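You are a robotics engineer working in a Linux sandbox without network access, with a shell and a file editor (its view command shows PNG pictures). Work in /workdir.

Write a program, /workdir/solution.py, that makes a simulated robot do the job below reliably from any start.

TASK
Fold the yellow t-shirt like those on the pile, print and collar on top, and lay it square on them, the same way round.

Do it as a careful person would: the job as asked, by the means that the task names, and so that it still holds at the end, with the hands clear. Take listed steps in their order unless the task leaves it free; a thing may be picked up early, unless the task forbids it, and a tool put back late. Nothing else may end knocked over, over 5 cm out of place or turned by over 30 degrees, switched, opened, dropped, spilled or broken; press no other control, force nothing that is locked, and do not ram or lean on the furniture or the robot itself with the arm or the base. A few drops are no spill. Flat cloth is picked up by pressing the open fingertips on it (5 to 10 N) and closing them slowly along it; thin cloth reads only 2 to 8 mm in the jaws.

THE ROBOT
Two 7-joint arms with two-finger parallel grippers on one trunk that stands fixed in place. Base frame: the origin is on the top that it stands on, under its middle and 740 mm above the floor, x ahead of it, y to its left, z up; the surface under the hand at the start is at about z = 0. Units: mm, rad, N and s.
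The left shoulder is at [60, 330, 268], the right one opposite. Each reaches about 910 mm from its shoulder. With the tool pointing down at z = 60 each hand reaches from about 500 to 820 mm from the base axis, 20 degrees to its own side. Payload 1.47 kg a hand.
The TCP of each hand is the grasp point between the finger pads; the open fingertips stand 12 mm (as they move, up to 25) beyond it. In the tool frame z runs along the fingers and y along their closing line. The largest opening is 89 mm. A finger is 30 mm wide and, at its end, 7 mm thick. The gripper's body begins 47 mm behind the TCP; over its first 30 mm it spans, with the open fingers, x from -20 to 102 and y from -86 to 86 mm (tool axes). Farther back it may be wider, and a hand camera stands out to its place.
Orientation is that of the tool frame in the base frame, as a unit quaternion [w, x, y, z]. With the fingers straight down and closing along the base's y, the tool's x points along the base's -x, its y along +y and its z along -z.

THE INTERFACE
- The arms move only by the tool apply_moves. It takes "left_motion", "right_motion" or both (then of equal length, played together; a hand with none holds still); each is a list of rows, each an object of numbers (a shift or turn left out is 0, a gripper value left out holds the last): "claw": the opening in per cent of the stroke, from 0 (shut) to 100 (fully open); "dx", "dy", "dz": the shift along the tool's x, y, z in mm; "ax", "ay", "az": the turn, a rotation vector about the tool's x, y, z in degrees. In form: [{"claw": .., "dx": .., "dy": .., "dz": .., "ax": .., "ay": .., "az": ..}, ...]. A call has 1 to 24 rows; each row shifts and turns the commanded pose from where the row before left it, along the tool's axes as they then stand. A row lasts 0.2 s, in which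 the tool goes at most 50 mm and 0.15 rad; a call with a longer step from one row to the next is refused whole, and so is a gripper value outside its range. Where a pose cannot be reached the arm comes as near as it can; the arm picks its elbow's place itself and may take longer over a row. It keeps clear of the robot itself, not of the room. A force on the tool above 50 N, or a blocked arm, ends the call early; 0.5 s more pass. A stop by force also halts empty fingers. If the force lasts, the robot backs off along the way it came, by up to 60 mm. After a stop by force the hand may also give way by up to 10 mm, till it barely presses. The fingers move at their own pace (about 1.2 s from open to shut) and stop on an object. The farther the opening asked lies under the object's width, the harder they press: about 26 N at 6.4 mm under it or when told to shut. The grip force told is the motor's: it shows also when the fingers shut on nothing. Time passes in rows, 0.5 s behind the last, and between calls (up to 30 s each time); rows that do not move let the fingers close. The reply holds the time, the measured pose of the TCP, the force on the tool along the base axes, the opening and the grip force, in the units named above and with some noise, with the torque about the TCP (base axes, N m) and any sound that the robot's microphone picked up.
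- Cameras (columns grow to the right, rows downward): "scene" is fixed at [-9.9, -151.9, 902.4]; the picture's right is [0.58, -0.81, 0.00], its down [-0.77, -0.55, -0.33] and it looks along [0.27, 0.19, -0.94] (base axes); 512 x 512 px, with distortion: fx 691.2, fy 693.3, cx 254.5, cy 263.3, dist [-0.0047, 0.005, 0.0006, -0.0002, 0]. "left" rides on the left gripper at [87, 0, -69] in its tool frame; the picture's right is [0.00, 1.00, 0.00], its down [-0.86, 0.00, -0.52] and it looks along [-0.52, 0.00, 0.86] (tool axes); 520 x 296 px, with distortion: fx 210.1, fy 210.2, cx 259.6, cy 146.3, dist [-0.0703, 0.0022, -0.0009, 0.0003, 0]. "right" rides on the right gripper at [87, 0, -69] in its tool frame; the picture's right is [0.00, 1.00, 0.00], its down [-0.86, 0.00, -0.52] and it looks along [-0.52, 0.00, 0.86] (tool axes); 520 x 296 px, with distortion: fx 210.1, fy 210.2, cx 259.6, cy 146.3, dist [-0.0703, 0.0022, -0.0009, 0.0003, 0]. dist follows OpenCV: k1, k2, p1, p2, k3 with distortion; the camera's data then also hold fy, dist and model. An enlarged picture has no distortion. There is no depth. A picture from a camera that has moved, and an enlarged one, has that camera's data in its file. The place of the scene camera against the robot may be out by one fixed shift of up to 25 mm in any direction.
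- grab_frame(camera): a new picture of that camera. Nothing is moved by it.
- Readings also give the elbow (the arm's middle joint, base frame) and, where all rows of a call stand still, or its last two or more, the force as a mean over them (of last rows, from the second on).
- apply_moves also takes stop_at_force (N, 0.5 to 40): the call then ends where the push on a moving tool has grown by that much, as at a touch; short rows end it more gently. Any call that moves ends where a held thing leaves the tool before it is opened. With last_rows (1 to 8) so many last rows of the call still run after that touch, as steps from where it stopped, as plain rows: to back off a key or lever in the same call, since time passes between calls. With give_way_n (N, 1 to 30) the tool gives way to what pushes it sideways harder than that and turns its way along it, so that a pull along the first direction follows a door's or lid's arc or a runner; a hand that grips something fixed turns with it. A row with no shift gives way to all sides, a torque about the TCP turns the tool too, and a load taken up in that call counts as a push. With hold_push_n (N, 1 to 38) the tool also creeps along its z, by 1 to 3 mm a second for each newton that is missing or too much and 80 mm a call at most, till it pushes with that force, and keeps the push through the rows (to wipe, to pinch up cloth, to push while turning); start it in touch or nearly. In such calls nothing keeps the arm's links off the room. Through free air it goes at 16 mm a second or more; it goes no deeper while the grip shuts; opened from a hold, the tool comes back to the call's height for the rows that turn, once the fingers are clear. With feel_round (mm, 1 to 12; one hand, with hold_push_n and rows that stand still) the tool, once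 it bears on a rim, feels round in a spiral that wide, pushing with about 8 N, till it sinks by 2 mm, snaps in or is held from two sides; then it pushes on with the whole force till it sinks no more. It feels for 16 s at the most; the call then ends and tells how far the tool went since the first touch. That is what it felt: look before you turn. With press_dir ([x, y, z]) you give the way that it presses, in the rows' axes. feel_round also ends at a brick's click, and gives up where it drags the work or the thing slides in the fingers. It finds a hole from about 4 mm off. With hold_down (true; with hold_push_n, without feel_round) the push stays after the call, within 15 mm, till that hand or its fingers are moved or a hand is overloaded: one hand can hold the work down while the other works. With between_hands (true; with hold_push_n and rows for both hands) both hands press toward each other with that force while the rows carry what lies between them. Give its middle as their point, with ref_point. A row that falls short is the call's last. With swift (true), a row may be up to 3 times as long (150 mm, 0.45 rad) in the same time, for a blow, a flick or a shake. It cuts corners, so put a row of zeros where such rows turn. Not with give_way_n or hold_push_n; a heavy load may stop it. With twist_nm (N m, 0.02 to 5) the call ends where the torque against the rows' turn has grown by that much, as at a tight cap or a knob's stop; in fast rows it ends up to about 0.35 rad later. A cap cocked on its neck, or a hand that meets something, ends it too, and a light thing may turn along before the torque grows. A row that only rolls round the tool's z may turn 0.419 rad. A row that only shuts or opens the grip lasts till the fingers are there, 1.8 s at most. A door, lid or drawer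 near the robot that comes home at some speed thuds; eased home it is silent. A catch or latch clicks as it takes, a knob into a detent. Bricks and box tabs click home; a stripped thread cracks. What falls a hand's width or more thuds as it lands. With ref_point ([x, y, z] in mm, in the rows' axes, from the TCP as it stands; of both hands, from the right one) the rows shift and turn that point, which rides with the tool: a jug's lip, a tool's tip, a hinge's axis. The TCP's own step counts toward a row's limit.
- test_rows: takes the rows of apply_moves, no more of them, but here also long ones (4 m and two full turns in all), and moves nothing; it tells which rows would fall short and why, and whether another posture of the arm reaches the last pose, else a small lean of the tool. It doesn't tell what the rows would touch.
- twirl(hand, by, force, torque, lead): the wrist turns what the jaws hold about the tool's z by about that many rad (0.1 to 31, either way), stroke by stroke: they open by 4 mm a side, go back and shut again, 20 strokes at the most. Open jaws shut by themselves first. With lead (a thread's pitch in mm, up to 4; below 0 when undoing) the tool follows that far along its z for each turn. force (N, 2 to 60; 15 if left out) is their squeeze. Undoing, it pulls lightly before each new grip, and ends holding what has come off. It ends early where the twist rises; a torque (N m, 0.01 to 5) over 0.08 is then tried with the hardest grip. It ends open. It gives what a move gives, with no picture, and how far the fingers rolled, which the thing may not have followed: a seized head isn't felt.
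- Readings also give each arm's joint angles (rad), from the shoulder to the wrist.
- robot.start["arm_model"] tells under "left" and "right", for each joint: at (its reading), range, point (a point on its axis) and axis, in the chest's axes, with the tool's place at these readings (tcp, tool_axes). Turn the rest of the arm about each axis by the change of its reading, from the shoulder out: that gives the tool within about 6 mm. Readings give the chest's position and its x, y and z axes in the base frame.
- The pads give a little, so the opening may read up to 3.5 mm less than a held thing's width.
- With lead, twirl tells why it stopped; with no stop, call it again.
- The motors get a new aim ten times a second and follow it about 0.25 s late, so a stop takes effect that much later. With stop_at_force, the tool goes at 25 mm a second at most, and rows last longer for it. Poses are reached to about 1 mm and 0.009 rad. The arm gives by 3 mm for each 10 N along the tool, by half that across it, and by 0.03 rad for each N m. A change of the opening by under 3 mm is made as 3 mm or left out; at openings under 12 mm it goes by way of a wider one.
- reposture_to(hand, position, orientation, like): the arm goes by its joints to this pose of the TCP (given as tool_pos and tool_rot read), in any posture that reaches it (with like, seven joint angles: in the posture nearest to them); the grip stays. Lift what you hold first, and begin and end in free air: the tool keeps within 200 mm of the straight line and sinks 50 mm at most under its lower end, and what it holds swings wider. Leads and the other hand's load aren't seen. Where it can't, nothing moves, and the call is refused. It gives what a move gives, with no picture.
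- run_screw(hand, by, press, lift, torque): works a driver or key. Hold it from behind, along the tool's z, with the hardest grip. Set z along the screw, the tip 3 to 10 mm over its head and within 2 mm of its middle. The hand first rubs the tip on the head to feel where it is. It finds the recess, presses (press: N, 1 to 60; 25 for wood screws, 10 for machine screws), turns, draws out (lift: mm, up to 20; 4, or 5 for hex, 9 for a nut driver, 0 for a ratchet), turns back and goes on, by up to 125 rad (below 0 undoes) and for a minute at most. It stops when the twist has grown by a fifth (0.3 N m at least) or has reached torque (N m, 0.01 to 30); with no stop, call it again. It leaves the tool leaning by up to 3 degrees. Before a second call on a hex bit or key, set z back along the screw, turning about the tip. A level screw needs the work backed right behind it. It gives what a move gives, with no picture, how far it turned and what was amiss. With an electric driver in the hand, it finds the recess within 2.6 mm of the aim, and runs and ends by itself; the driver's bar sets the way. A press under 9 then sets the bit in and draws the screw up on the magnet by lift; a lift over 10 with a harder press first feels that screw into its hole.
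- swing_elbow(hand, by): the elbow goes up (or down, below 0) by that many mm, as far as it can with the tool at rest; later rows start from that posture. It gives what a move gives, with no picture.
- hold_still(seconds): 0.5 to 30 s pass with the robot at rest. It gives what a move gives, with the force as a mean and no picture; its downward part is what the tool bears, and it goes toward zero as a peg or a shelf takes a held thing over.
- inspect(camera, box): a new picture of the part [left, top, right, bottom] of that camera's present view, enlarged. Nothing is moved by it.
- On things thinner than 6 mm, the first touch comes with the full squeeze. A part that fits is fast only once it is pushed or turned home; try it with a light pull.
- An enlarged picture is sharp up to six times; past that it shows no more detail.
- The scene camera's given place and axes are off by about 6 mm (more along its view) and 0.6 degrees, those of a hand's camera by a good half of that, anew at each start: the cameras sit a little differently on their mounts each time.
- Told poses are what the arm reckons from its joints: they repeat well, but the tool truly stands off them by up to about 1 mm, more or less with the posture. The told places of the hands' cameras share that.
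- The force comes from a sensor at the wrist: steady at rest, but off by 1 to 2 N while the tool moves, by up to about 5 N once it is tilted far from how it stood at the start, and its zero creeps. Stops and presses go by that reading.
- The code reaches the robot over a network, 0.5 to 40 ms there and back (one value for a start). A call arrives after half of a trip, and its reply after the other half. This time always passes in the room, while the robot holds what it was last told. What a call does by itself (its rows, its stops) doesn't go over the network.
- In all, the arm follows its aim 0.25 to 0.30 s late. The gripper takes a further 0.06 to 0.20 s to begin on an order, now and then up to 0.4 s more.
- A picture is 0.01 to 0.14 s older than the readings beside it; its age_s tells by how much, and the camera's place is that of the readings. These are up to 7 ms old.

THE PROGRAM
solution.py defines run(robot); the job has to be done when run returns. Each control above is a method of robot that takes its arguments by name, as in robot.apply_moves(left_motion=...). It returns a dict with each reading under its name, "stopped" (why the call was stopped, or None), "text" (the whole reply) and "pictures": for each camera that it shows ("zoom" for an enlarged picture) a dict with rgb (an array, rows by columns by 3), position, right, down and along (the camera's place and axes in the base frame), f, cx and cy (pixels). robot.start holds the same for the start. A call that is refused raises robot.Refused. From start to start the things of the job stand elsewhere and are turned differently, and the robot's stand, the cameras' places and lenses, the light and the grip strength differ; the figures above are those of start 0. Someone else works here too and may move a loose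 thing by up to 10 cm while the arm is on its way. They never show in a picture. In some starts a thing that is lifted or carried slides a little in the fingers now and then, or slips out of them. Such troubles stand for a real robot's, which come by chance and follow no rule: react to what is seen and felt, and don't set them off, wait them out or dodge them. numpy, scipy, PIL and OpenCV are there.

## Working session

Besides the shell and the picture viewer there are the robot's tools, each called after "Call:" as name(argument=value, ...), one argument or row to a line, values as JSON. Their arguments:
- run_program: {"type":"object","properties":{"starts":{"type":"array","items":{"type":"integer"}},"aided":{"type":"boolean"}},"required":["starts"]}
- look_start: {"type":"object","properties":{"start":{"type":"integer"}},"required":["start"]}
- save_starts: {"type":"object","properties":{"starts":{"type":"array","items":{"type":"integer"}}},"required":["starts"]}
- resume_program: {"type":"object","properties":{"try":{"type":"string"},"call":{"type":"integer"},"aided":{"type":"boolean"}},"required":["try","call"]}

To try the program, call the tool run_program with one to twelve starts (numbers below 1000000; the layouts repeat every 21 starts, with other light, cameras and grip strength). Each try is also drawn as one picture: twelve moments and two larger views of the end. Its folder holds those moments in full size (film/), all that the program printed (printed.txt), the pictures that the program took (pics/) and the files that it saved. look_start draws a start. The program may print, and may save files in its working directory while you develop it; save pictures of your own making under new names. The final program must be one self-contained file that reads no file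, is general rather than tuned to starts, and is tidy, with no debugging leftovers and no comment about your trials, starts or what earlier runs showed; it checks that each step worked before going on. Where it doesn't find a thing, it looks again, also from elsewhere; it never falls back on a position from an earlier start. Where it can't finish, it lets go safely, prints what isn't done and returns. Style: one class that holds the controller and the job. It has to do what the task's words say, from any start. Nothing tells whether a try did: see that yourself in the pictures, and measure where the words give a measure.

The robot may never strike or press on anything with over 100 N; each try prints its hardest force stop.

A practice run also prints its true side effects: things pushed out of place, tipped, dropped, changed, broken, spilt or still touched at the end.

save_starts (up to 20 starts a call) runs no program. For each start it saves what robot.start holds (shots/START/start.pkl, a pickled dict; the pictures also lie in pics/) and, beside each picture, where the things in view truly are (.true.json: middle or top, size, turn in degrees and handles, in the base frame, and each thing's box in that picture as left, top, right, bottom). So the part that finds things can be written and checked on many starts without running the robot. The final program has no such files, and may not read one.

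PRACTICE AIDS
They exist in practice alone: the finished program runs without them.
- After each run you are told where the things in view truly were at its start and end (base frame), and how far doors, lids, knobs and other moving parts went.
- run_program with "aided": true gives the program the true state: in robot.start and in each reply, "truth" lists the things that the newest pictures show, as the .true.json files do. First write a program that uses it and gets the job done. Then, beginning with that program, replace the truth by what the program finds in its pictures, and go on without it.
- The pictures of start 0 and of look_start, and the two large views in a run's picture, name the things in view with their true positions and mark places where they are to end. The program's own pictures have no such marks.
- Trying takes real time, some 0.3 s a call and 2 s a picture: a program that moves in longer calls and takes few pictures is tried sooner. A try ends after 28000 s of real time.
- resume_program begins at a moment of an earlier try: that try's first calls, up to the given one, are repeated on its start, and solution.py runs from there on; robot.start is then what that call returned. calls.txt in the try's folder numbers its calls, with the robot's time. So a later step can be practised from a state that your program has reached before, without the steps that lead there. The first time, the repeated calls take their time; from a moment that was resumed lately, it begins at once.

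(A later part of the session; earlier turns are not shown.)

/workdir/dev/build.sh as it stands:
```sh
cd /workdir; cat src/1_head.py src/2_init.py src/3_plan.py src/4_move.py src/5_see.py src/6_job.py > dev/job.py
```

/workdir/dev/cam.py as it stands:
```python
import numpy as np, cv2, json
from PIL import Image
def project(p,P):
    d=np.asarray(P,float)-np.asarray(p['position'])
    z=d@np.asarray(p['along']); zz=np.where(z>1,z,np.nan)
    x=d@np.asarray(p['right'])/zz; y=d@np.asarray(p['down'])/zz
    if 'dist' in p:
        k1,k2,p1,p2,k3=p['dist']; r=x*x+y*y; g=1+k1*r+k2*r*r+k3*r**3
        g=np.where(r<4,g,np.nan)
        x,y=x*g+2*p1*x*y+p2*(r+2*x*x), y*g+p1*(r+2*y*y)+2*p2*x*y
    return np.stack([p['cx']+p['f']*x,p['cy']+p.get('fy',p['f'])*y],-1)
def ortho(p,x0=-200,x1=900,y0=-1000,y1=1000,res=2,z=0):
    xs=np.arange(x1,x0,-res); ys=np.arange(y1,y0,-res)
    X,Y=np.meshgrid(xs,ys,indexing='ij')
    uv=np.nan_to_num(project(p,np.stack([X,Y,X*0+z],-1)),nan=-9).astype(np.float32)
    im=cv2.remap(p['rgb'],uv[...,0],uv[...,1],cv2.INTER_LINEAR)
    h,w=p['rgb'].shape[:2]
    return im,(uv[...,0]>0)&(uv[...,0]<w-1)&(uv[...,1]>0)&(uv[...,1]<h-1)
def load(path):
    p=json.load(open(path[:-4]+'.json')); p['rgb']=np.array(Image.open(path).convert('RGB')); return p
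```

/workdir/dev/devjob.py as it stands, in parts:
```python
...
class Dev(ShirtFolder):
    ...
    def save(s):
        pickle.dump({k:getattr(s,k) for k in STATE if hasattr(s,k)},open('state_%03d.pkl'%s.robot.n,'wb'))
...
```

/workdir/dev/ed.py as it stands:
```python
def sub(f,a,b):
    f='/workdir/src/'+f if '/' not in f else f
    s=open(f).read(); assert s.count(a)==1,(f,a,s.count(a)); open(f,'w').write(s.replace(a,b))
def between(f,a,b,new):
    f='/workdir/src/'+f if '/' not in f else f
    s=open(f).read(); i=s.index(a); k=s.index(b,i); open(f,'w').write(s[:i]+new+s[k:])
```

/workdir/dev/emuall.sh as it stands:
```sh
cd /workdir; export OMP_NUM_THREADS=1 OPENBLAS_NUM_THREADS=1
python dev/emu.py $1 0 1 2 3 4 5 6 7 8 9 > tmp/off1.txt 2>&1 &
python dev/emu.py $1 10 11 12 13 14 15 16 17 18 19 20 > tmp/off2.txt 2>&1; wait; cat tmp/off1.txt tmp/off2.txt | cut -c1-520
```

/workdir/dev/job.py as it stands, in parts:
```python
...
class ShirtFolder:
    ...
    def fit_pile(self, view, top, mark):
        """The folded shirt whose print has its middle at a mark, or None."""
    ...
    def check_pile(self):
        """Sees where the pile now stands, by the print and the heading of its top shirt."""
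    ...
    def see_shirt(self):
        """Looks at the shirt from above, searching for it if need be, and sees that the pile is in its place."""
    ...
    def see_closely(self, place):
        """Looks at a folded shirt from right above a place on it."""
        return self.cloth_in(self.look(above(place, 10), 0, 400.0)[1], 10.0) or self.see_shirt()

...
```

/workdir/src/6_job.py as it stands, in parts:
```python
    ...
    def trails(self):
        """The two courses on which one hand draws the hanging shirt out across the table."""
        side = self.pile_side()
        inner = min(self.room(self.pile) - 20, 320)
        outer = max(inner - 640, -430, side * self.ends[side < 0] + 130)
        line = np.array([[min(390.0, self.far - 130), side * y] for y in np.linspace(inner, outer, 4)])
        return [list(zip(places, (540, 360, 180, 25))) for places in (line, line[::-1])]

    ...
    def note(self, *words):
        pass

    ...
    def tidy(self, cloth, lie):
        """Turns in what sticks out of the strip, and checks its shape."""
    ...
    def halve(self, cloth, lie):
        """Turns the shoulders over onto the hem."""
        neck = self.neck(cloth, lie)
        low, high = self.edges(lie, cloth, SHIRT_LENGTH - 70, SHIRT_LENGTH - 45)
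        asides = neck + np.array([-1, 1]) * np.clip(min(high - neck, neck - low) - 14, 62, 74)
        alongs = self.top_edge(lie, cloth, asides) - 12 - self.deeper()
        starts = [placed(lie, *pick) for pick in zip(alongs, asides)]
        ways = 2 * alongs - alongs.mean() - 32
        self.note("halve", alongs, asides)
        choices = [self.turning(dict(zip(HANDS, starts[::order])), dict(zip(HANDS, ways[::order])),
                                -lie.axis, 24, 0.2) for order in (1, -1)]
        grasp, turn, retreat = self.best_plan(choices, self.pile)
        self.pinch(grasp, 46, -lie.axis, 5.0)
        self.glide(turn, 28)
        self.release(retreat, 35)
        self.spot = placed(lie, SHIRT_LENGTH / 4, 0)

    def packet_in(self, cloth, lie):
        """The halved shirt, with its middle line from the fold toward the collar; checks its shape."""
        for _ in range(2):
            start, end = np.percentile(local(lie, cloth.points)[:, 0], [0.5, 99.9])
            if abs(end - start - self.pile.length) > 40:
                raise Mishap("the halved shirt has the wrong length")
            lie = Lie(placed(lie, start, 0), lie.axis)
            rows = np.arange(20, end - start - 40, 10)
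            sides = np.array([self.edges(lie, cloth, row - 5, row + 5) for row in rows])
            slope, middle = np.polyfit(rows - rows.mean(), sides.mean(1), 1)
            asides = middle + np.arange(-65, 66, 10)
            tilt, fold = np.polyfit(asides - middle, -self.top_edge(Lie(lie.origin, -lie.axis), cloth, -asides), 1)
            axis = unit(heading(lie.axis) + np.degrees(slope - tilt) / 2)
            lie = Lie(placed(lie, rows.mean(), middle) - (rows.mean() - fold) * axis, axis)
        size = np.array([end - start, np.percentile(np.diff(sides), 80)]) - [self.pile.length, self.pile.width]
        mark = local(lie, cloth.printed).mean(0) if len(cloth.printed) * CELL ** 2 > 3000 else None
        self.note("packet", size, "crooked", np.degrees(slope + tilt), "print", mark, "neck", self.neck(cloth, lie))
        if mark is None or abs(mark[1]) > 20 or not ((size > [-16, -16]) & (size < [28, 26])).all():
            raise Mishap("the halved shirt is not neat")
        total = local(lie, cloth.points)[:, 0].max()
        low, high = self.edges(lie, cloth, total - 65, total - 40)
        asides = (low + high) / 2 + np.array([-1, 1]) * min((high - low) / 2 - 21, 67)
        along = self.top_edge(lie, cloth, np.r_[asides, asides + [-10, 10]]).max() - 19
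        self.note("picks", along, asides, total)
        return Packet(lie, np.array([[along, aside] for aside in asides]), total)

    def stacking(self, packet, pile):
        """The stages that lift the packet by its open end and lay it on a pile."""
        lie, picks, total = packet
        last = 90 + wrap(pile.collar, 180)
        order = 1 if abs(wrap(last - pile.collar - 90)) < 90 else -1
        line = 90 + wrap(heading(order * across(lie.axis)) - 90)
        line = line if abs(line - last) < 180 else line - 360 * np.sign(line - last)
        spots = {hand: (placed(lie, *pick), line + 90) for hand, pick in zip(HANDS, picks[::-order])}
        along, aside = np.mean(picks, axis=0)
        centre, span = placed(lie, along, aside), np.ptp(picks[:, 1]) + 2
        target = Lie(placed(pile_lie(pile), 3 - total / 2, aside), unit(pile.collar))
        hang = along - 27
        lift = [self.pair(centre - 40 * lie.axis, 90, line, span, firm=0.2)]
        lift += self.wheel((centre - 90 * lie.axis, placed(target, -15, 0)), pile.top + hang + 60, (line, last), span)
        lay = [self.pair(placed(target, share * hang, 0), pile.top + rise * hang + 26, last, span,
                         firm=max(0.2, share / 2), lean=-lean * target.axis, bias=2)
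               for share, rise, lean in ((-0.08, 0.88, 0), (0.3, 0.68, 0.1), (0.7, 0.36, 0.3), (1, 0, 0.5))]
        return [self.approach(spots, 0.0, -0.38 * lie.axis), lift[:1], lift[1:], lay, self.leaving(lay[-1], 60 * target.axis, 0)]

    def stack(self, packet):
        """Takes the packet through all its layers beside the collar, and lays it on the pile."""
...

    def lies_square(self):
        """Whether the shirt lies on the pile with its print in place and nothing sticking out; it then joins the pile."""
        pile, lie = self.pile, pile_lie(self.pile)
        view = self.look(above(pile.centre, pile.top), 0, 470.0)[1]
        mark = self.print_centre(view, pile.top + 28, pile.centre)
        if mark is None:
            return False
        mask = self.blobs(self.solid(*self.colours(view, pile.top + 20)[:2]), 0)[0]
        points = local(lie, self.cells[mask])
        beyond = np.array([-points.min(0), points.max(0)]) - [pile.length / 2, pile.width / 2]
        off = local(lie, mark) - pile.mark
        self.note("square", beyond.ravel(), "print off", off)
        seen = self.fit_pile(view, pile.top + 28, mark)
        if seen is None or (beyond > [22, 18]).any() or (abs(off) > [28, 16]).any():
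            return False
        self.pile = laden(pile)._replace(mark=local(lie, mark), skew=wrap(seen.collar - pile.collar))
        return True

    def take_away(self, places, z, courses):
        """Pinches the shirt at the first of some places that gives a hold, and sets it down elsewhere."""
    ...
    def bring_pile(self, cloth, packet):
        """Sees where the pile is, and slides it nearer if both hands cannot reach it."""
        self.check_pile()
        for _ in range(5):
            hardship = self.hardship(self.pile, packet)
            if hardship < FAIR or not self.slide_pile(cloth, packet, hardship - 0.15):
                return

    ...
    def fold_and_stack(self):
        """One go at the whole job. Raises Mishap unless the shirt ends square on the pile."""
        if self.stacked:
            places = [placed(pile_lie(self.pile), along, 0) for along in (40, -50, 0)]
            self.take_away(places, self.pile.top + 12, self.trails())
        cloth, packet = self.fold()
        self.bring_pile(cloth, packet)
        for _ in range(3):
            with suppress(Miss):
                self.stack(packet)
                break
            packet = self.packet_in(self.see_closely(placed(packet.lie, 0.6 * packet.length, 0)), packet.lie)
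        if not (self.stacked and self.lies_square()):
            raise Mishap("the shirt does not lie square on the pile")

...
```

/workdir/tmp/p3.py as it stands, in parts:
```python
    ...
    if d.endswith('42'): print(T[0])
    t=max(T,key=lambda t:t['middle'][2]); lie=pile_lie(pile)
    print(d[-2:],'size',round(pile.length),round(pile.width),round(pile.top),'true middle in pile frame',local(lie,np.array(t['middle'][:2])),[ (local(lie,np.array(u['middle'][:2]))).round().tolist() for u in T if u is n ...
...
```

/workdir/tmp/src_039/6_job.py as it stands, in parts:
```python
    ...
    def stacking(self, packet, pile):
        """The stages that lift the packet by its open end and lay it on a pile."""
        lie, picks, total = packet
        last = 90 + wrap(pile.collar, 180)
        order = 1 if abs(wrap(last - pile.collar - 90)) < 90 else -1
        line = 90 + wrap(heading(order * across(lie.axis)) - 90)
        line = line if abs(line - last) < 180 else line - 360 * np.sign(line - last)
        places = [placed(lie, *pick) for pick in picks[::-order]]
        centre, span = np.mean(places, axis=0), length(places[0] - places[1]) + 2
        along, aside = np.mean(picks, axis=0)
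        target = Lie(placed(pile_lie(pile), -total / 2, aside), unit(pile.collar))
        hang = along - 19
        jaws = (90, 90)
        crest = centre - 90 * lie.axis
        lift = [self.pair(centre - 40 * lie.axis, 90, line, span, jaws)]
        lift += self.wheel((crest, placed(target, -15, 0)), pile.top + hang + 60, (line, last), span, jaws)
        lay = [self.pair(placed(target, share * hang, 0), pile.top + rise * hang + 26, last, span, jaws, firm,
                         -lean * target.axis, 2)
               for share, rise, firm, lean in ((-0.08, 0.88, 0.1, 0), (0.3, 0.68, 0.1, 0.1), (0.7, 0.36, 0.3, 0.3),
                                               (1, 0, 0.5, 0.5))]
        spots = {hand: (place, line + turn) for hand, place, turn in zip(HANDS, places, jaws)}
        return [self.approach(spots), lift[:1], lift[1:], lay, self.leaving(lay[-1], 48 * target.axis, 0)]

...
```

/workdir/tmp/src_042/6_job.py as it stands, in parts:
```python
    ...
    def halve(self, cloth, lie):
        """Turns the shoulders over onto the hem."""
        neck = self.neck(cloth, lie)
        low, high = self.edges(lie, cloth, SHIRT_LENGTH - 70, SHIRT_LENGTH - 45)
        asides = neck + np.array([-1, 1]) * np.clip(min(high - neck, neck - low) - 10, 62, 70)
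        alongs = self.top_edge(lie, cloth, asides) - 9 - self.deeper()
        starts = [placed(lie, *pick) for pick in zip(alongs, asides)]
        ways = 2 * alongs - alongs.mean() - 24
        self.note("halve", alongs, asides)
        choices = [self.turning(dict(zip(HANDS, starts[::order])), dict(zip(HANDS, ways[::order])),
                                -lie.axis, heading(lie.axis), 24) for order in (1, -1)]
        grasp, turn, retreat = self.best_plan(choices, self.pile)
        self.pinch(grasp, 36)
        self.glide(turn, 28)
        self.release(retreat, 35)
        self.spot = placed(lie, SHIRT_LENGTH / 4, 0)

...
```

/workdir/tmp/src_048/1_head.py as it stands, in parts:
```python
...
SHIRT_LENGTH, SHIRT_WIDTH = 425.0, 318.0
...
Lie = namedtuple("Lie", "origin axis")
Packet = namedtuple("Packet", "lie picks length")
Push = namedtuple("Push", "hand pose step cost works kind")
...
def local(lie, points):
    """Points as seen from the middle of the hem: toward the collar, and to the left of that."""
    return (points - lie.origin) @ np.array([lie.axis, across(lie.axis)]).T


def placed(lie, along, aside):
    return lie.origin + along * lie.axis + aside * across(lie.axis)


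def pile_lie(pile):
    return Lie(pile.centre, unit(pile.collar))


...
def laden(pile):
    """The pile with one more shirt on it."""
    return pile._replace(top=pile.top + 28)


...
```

View /workdir/tmp/a.png

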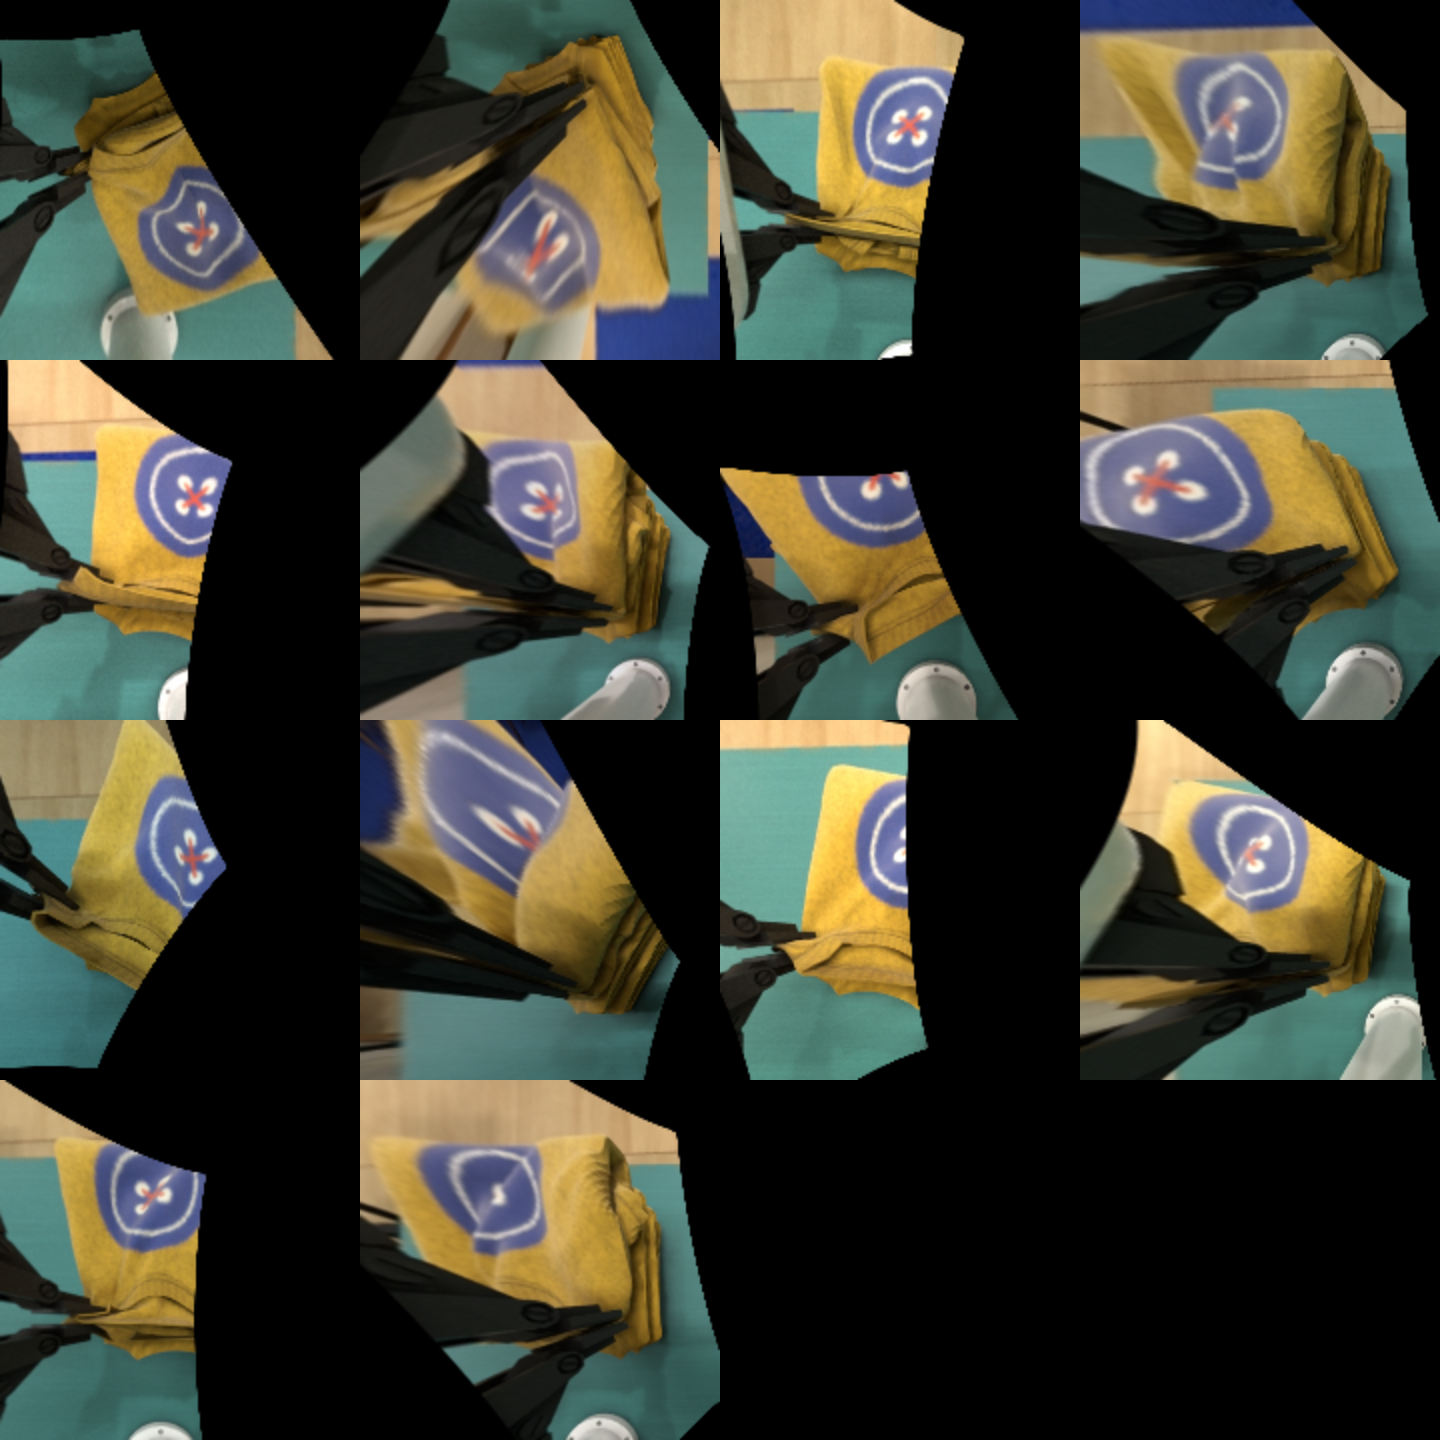

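```bash
cd /workdir; sed -i "s/\['middle'\]/['centre']/g" tmp/p3.py; python tmp/p3.py
```

```text
{'name': 'folded yellow t-shirt', 'centre': [265.0, -425.0, 52.0], 'size': [189.0, 229.0, 21.0], 'yaw': -96.0, 'tilt': 0, 'foot_top_z': [42.0, 62.0]}
42 size 215 182 60 true middle in pile frame [ 3.  -0.5] [[8.0, 1.0], [2.0, -8.0]] [189.0, 229.0, 21.0]
43 size 214 180 60 true middle in pile frame [ 3.8 -0.5] [[10.0, -1.0], [4.0, -6.0]] [189.0, 229.0, 21.0]
44 size 215 181 59 true middle in pile frame [ 2.3 -1. ] [[10.0, 5.0], [2.0, -3.0]] [189.0, 229.0, 21.0]
46 size 214 180 60 true middle in pile frame [5.  0.9] [[12.0, 6.0], [5.0, -3.0]] [189.0, 229.0, 21.0]
47 size 218 182 60 true middle in pile frame [ 1.7 -1.6] [[4.0, -1.0], [-2.0, -7.0]] [189.0, 229.0, 21.0]
48 size 215 181 59 true middle in pile frame [ 2.7 -0.8] [[4.0, 7.0], [-1.0, 0.0]] [189.0, 229.0, 21.0]
50 size 215 181 60 true middle in pile frame [ 3.3 -1.2] [[6.0, -0.0], [1.0, -6.0]] [189.0, 229.0, 21.0]
55 size 216 181 58 true middle in pile frame [ 4.3 -4.1] [[9.0, -3.0], [4.0, -12.0]] [189.0, 229.0, 21.0]
57 size 215 181 59 true middle in pile frame [3.3 2.2] [[9.0, 1.0], [3.0, -6.0]] [189.0, 229.0, 21.0]
58 size 216 182 60 true middle in pile frame [ 4.8 -5.1] [[10.0, -7.0], [5.0, -13.0]] [189.0, 229.0, 21.0]
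61 size 214 180 61 true middle in pile frame [1.4 1.1] [[8.0, 0.0], [2.0, -8.0]] [189.0, 229.0, 21.0]
62 size 217 182 60 true middle in pile frame [ 2.8 -1. ] [[10.0, 5.0], [5.0, 2.0]] [189.0, 229.0, 21.0]
```

View /workdir/tmp/a.png

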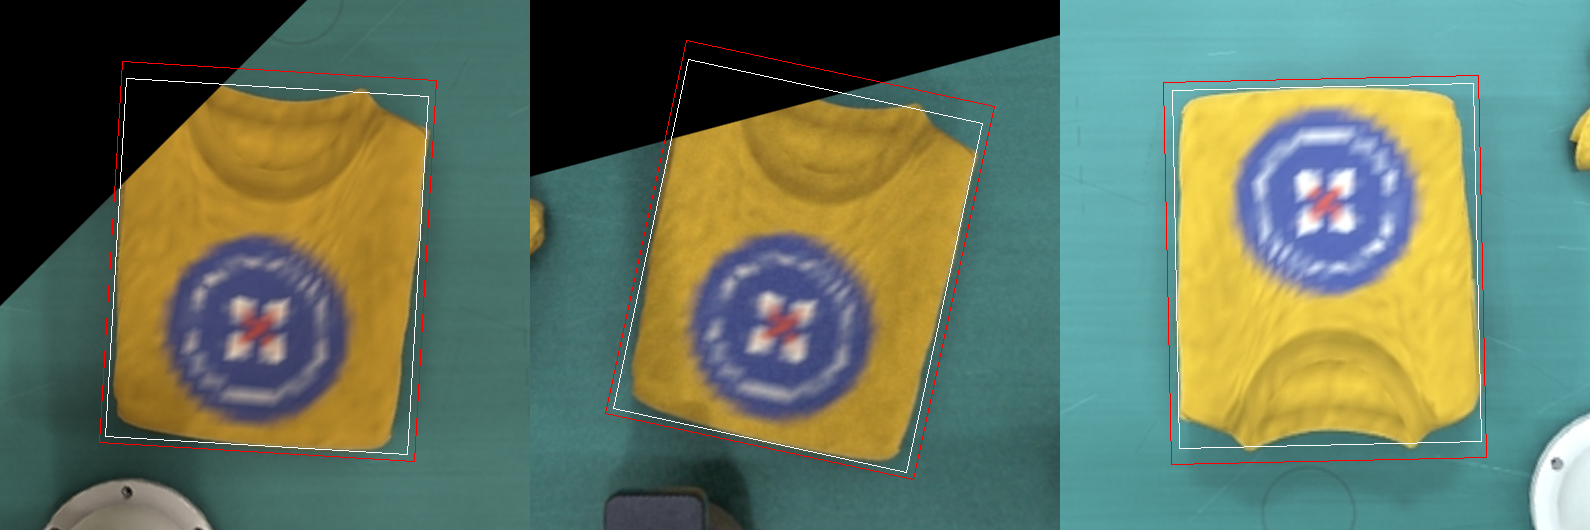

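```bash
cd /workdir; python - <<'E'
import sys; sys.path.insert(0,'dev')
from ed import *
sub('1_head.py','"lie picks length")','"lie picks length mark", defaults=(0.0,))')
sub('6_job.py','for aside in asides]), total)','for aside in asides]), total, mark[0])')
sub('6_job.py','lie, picks, total = packet','lie, picks, total, _ = packet')
sub('6_job.py','3 - total / 2','-total / 2')
sub('6_job.py','alongs.mean() - 32','alongs.mean() - 24')
sub('6_job.py','def lies_square(self):','def lies_square(self, packet):')
sub('6_job.py','self.lies_square())','self.lies_square(packet))')
between('6_job.py','        off = local(lie, mark) - pile.mark\n','        self.pile = laden(pile)','''        along, aside = local(lie, mark)
        short = pile.length / 2 - np.array([packet.mark - along, packet.length - packet.mark + along])
        self.note("square", beyond.ravel(), "short", short, "print off", local(lie, mark) - pile.mark)
        seen = self.fit_pile(view, pile.top + 28, mark)
        if seen is None or (beyond > [[22, 18], [26, 18]]).any() or (short > [18, 15]).any() or abs(aside) > 16:
            return False
''')
sub('6_job.py','"""Whether the shirt lies on the pile with its print in place and nothing sticking out; it then joins the pile."""','"""Whether the packet covers the pile, with its print in the middle and nothing sticking out; it then joins the pile."""')
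E
bash dev/build.sh; cat > solution.py <<'E'
import sys; sys.path.insert(0,'/workdir/dev')
from devjob import *
def run(robot):
    j=Dev(robot,('047_start58',138))
    try:
        cloth,lie=j.tidy(j.see_shirt(),Lie(np.array([352.5,-229.6]),np.array([0,1.])))
        j.halve(j.see_closely(placed(lie,SHIRT_LENGTH-40,0)),lie)
        cloth=j.see_closely(placed(lie,SHIRT_LENGTH/5,0)); pk=j.packet_in(cloth,Lie(lie.origin,-lie.axis))
        j.bring_pile(cloth,pk); j.stack(pk); pile=j.pile; j.note(j.lies_square(pk)); j.pile=pile
        j.take_away([placed(pile_lie(j.pile), along, 0) for along in (40, -50, 0)], j.pile.top + 12, j.trails())
        j.see_shirt(); j.check_pile()
    except Exception: j.note(traceback.format_exc())
    j.save()
E
(bash dev/emuall.sh 2 > tmp/emu2.txt 2>&1 &)
```

```text
(no output)
```

Call:
resume_program(
  try="047_start58",
  call=138,
  aided=true,
)

```text
start 58: the program ran to its end; ended at 397 s after 67 calls; force stops 0; side effects: none; picture: runs/049_start58/film.png
truly, at the start (base frame, mm): yellow t-shirt middle [247.0, -3.0, 26.0], its own corners (two of the hem, then the upper outer ends) [[230.0, 6.0, 1.0], [257.0, -56.0, 1.0], [275.0, -94.0, 5.0], [189.0, 77.0, 1.0]], the middle of its top edge [234.0, -117.0, 1.0], 24% lying open; folded yellow t-shirt middle [268.0, 455.0, 52.0], turned 80.0 degrees; folded yellow t-shirt middle [263.0, 458.0, 31.0], turned 81.0 degrees; folded yellow t-shirt middle [269.0, 463.0, 10.0], turned 78.0 degrees
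truly, at the end (base frame, mm): yellow t-shirt middle [383.0, -181.0, 16.0], its own corners (two of the hem, then the upper outer ends) [[336.0, -7.0, 4.0], [258.0, -26.0, 9.0], [371.0, -200.0, 1.0], [467.0, -167.0, 17.0]], the middle of its top edge [435.0, -298.0, 1.0], 45% lying open; folded yellow t-shirt middle [268.0, 455.0, 52.0], turned 80.0 degrees; folded yellow t-shirt middle [263.0, 458.0, 31.0], turned 81.0 degrees
```

```bash
cd /workdir; grep -v "  true" runs/049_start58/log.txt | cut -c1-220; python dev/ends.py 049_start58; cat tmp/emu2.txt
```

```text
[1s t=267 c139] > see_shirt
[13s t=275 c144]   area 76044 print 0
[13s t=275 c144] strip [87. 90. 90. 90. 91. 89. 89. 90. 88. 86. 87. 87.] [97. 91. 90. 90. 89. 89. 91. 90. 88. 86. 85. 87.]
[13s t=275 c144] strip widths [-7.7 -1.6] length 434.84209282759537 neck -0.9636363046927379
[18s t=277 c147] > halve Lie(origin=array([ 353.2, -229.4]), axis=array([-0.,  1.]))
[18s t=277 c147] halve [408.6 408.2] [-70.9  71. ]
[19s t=277 c147] > pinch 46 [ 0. -1.] 5.0 plans 23/0.19 13/0.08
[67s t=293 c153]   grip [4.1, 4.1]
[182s t=308 c161] packet [-8.9  3. ] crooked -1.866313267799434 print [54.4 -1.1] neck -18.479246299762508
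[182s t=308 c161] picks 185.02275091302798 [-69.9  64.1] 211.99670281183936
[182s t=308 c161] > bring_pile
[182s t=308 c161] > check_pile
[191s t=312 c164]   pile Pile(centre=array([272. , 451.3]), collar=np.float64(169.15969848632812), length=np.float64(216.22698033934284), width=np.float64(181.720795689223), top=np.float64(60.19226556816335), mark=array(
[192s t=312 c164] > stack plans 42/0.38 9/0.11
[193s t=312 c164] > pinch 64 [-0.  1.] 10.0 plans 42/0.38
[242s t=326 c169]   grip [7.5, 6.7]
[535s t=344 c178]   peek before release [[197, 425, 100], [232, 505, 89], [264, 462, 67], [286, 383, 72]] neck [216.0, 467.0, 112.0]
[599s t=348 c182]   peek after release [[171, 430, 64], [208, 509, 68], [263, 461, 67], [284, 383, 73]] neck [185.0, 478.0, 66.0]
[610s t=355 c187] square [ 6.8 -1.3  3.3  9.9] short [11.4 -7.1] print off [-1.4  0.7]
[610s t=355 c187] True
[610s t=355 c187] > take_away [array([232.7, 458.8]), array([321.1, 441.9]), array([272. , 451.3])] 72.19226556816335 [[(array([390. , 271.7]), 540), (array([390. ,  58.4]), 360), (array([ 390., -155.]), 180), (array([ 3
[610s t=355 c187] > pinch 50 plans 1/0.01
[731s t=370 c191]   grip [3.2]
[731s t=370 c191] > set_down [[(array([390. , 271.7]), 540), (array([390. ,  58.4]), 360), (array([ 390., -155.]), 180), (array([ 390. , -368.3]), 25)], [(array([ 390. , -368.3]), 540), (array([ 390., -155.]), 360), (arr
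[928s t=389 c198] > see_shirt plans 1/0.00
[934s t=393 c202]   area 65044 print 896
[934s t=393 c202] > check_pile
[942s t=397 c205]   pile Pile(centre=array([272.1, 449.9]), collar=np.float64(170.5376739501953), length=np.float64(216.22698033934284), width=np.float64(181.720795689223), top=np.float64(60.19226556816335), mark=array([
== 0 room trail:1/0.00 trail:0/0.00 spread:2/0.00 spread2:2/0.00 spread2:2/0.00 lay:11/0.00 lay:9/0.00 relay:10/0.07 respread:5/0.00 fold:6/0.03 fold:5/0.02 halve:10/0.04 bring:10/0.02 stack:47/0.34 return 14s
== 1 [l>[327 416]] room:12/0.04 trail:1/0.01 trail:1/0.00 spread:2/0.00 spread2:2/0.00 spread2:2/0.00 lay:10/0.00 lay:8/0.03 relay:9/0.02 respread:6/0.09 fold:5/0.00 fold:5/0.02 halve:15/0.09 bring:26/0.11 stack:37/0.23 [l>[202 -88]] return 22s
== 2 room trail:1/0.00 trail:0/0.00 spread:2/0.00 spread2:3/0.00 spread2:3/0.00 lay:9/0.00 lay:9/0.03 relay:8/0.00 respread:3/0.01 fold:5/0.00 fold:5/0.03 halve:14/0.03 bring:11/0.13 stack:74/0.63 return 16s
== 3 room trail:1/0.00 trail:1/0.00 spread:2/0.00 spread2:2/0.00 spread2:5/0.11 lay:7/0.01 lay:10/0.04 relay:7/0.01 respread:3/0.00 fold:5/0.00 fold:5/0.02 halve:13/0.08 bring:9/0.10 stack:32/0.15 return 11s
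== 4 room trail:1/0.00 trail:1/0.00 spread:2/0.00 spread2:2/0.01 spread2:4/0.06 lay:8/0.01 lay:10/0.01 relay:7/0.01 respread:3/0.01 fold:5/0.01 fold:5/0.03 halve:19/0.41 bring:12/0.40 stack:27/0.10 return 11s
== 5 [r>[403 301]] [l>[363 370]] room:12/0.38 trail:1/0.00 trail:1/0.00 spread:1/0.00 spread2:2/0.00 spread2:5/0.06 lay:7/0.02 lay:9/0.03 relay:8/0.02 respread:3/0.03 fold:9/0.15 fold:5/0.01 halve:17/0.01 bring:10/0.09 stack:39/0.08 [l>[403 301]] [l>[333 261]] return 21s
== 6 room trail:5/0.07 trail:0/0.00 spread:2/0.00 spread2:3/0.00 spread2:3/0.00 lay:9/0.00 lay:9/0.03 relay:8/0.00 respread:3/0.00 fold:5/0.01 fold:5/0.04 halve:14/0.04 [l>[375 467]] bring:8/0.12 stack:40/0.12 [l>[218 555]] return 17s
== 7 room trail:0/0.00 trail:1/0.00 spread:2/0.00 spread2:2/0.01 spread2:4/0.04 lay:7/0.01 lay:10/0.03 relay:6/0.01 respread:3/0.01 fold:5/0.03 fold:5/0.03 halve:15/0.30 bring:9/0.11 stack:29/0.11 return 12s
== 8 [r>[ 366 -365]] room:23/0.39 trail:4/0.00 trail:0/0.00 spread:1/0.00 spread2:5/0.11 spread2:2/0.00 lay:8/0.03 lay:9/0.02 relay:7/0.03 respread:3/0.00 fold:5/0.03 fold:5/0.03 halve:17/0.11 bring:22/0.39 stack:32/0.39 [r>[ 253 -154]] return 18s
== 9 room trail:0/0.00 trail:0/0.00 spread:2/0.00 spread2:3/0.00 spread2:3/0.00 lay:9/0.00 lay:10/0.03 relay:7/0.00 respread:3/0.00 fold:6/0.17 fold:5/0.03 halve:10/0.12 [l>[404 655]] [l>[332 385]] bring:8/0.03 stack:29/0.03 [l>[404 655]] [l>[289 686]] return 26s
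== 10 [l>[324 368]] room:10/0.13 trail:5/0.04 trail:1/0.00 spread:2/0.00 spread2:2/0.00 spread2:3/0.00 lay:8/0.00 lay:10/0.04 relay:7/0.00 respread:4/0.04 fold:8/0.11 fold:5/0.02 halve:22/0.18 bring:9/0.11 stack:30/0.11 [l>[275 113]] return 23s
== 11 room trail:0/0.00 trail:2/0.00 spread:1/0.00 spread2:2/0.00 spread2:6/0.11 lay:7/0.00 lay:9/0.03 relay:7/0.03 respread:3/0.00 fold:8/0.10 fold:5/0.03 halve:18/0.22 bring:10/0.18 stack:27/0.09 return 11s
== 12 room trail:1/0.00 trail:0/0.00 spread:2/0.00 spread2:2/0.00 spread2:2/0.00 lay:10/0.00 lay:8/0.01 relay:9/0.01 respread:6/0.11 fold:6/0.05 fold:5/0.03 halve:12/0.06 bring:11/0.06 stack:35/0.14 return 10s
== 13 room trail:8/0.17 trail:0/0.00 spread:1/0.00 spread2:2/0.01 spread2:2/0.00 lay:8/0.03 lay:11/0.03 relay:7/0.02 respread:3/0.02 fold:10/0.13 fold:5/0.02 halve:17/0.15 [l>[388 617]] [l>[356 359]] bring:8/0.07 stack:26/0.11 [l>[388 617]] [l>[209 639]] return 20s
== 14 room trail:0/0.00 trail:0/0.00 spread:1/0.00 spread2:2/0.00 spread2:2/0.00 lay:8/0.02 lay:9/0.02 relay:7/0.02 respread:4/0.04 fold:6/0.04 fold:6/0.03 halve:13/0.08 bring:9/0.09 stack:38/0.15 return 11s
== 15 room trail:0/0.00 trail:1/0.03 spread:2/0.04 spread2:2/0.01 spread2:2/0.01 lay:8/0.02 lay:17/0.17 relay:8/0.02 respread:5/0.03 fold:16/0.28 fold:6/0.03 halve:26/0.36 !!an arm has no room in halve:1343>pinch:648>glide:543 l[203, 149, 110, 0, 12, 0] q[-0.63 -0.61 -0.12  2.84 -0.24  1.08 -0.61] r[399, 218, 109, 0, 11, 12] q[0.91 0.65 0.   1.43 0.34 1.05 0.76]
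 bring:11/0.14 stack:45/0.14 return 12s
== 16 room trail:1/0.00 trail:0/0.00 spread:2/0.00 spread2:3/0.00 spread2:3/0.00 lay:8/0.00 lay:9/0.03 relay:8/0.02 respread:3/0.00 fold:5/0.00 fold:5/0.02 halve:14/0.05 bring:10/0.12 stack:42/0.13 return 11s
== 17 room trail:0/0.00 trail:1/0.00 spread:2/0.00 spread2:3/0.00 spread2:3/0.00 lay:9/0.00 lay:9/0.03 relay:7/0.00 respread:3/0.00 fold:5/0.02 fold:6/0.04 halve:12/0.03 bring:8/0.05 stack:34/0.14 return 10s
== 18 room trail:0/0.00 trail:1/0.00 spread:2/0.00 spread2:2/0.00 spread2:3/0.00 lay:9/0.00 lay:9/0.03 relay:8/0.02 respread:3/0.00 fold:5/0.02 fold:5/0.02 halve:13/0.03 bring:10/0.13 stack:33/0.14 return 12s
== 19 [l>[283 364]] room:17/0.33 trail:0/0.00 trail:1/0.01 spread:4/0.16 spread2:2/0.01 spread2:3/0.02 lay:8/0.02 lay:19/0.23 relay:11/0.04 respread:6/0.02 fold:35/1.01 !!the arms cannot reach in fold_side:1253>best_plan:415 l[400, 440, 259, 0, 0, 0] q[ 0.31 -0.41  0.    2.28 -0.    1.28  0.31] r[297, -35, 479, 0, -11, 0] q[ 1.03 -0.3  -0.    1.57 -0.18  1.75  0.98]
   right strain 0.35 at [ 115 -210    0   92   24    0] q [ 1.32 -0.31  0.    3.05 -0.16  0.82 -0.16] short 0 rear -47 front 180
   left strain 1.01 at [ 70 113   0  77   0   0] q [-1.52 -0.39 -0.    3.14  0.    0.39 -2.88] short 0 rear -41 front 155
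   gap 38 [2, 10, 10] [ 70 107  55  62   0  12] [ 135 -165   55   92   24    0]
 fold:6/0.03 halve:30/0.22 bring:14/0.10 stack:44/0.24 [l>[271 285]] return 20s
== 20 [r>[287  -7]] [l>[422  29]] [l>[329 377]] room:9/0.08 trail:0/0.00 trail:2/0.00 spread:2/0.00 spread2:2/0.01 spread2:3/0.00 lay:8/0.00 lay:9/0.04 relay:7/0.00 respread:3/0.00 fold:5/0.13 fold:5/0.02 halve:10/0.01 bring:9/0.07 stack:27/0.07 [l>[396 126]] [l>[261  89]] return 30s
```

View /workdir/tmp/a.png

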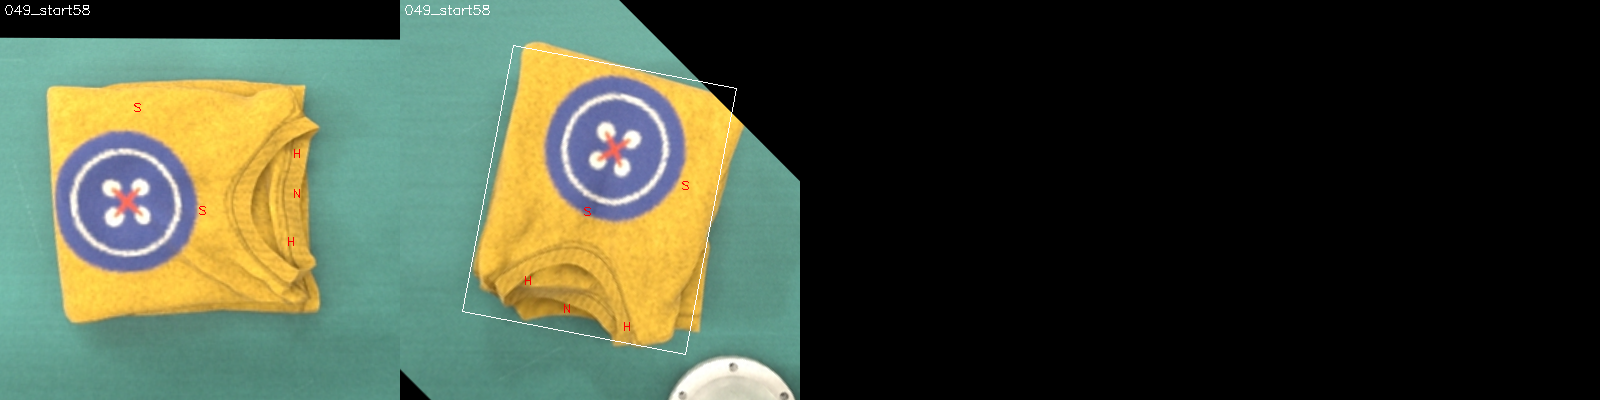

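```bash
cd /workdir && ls && wc -l src/*.py && cat dev/build.sh && cat tmp/batch_solution.py
```

```text
dev
pics
runs
shots
solution.py
src
start0
tmp
  187 src/1_head.py
   18 src/2_init.py
  251 src/3_plan.py
  239 src/4_move.py
  299 src/5_see.py
  647 src/6_job.py
 1641 total
cd /workdir; cat src/1_head.py src/2_init.py src/3_plan.py src/4_move.py src/5_see.py src/6_job.py > dev/job.py
import sys; sys.path.insert(0,'/workdir/dev')
from devjob import *
class Late(Exception): pass
class Timed(Dev):
    def make_room(s):
        if time.time()-s.t0>2350: raise Late()
        return super().make_room()
def run(robot):
    import job; job.ROUNDS=1; job.SPREAD_MOVES=12
    j=Timed(robot)
    try: j.run()
    except Exception: j.note(traceback.format_exc())
    j.note('END'); j.save()
    if j.pile:
        try: j.look(above(j.pile.centre,60),0,470.); j.rest()
        except Exception: j.note(traceback.format_exc())
```

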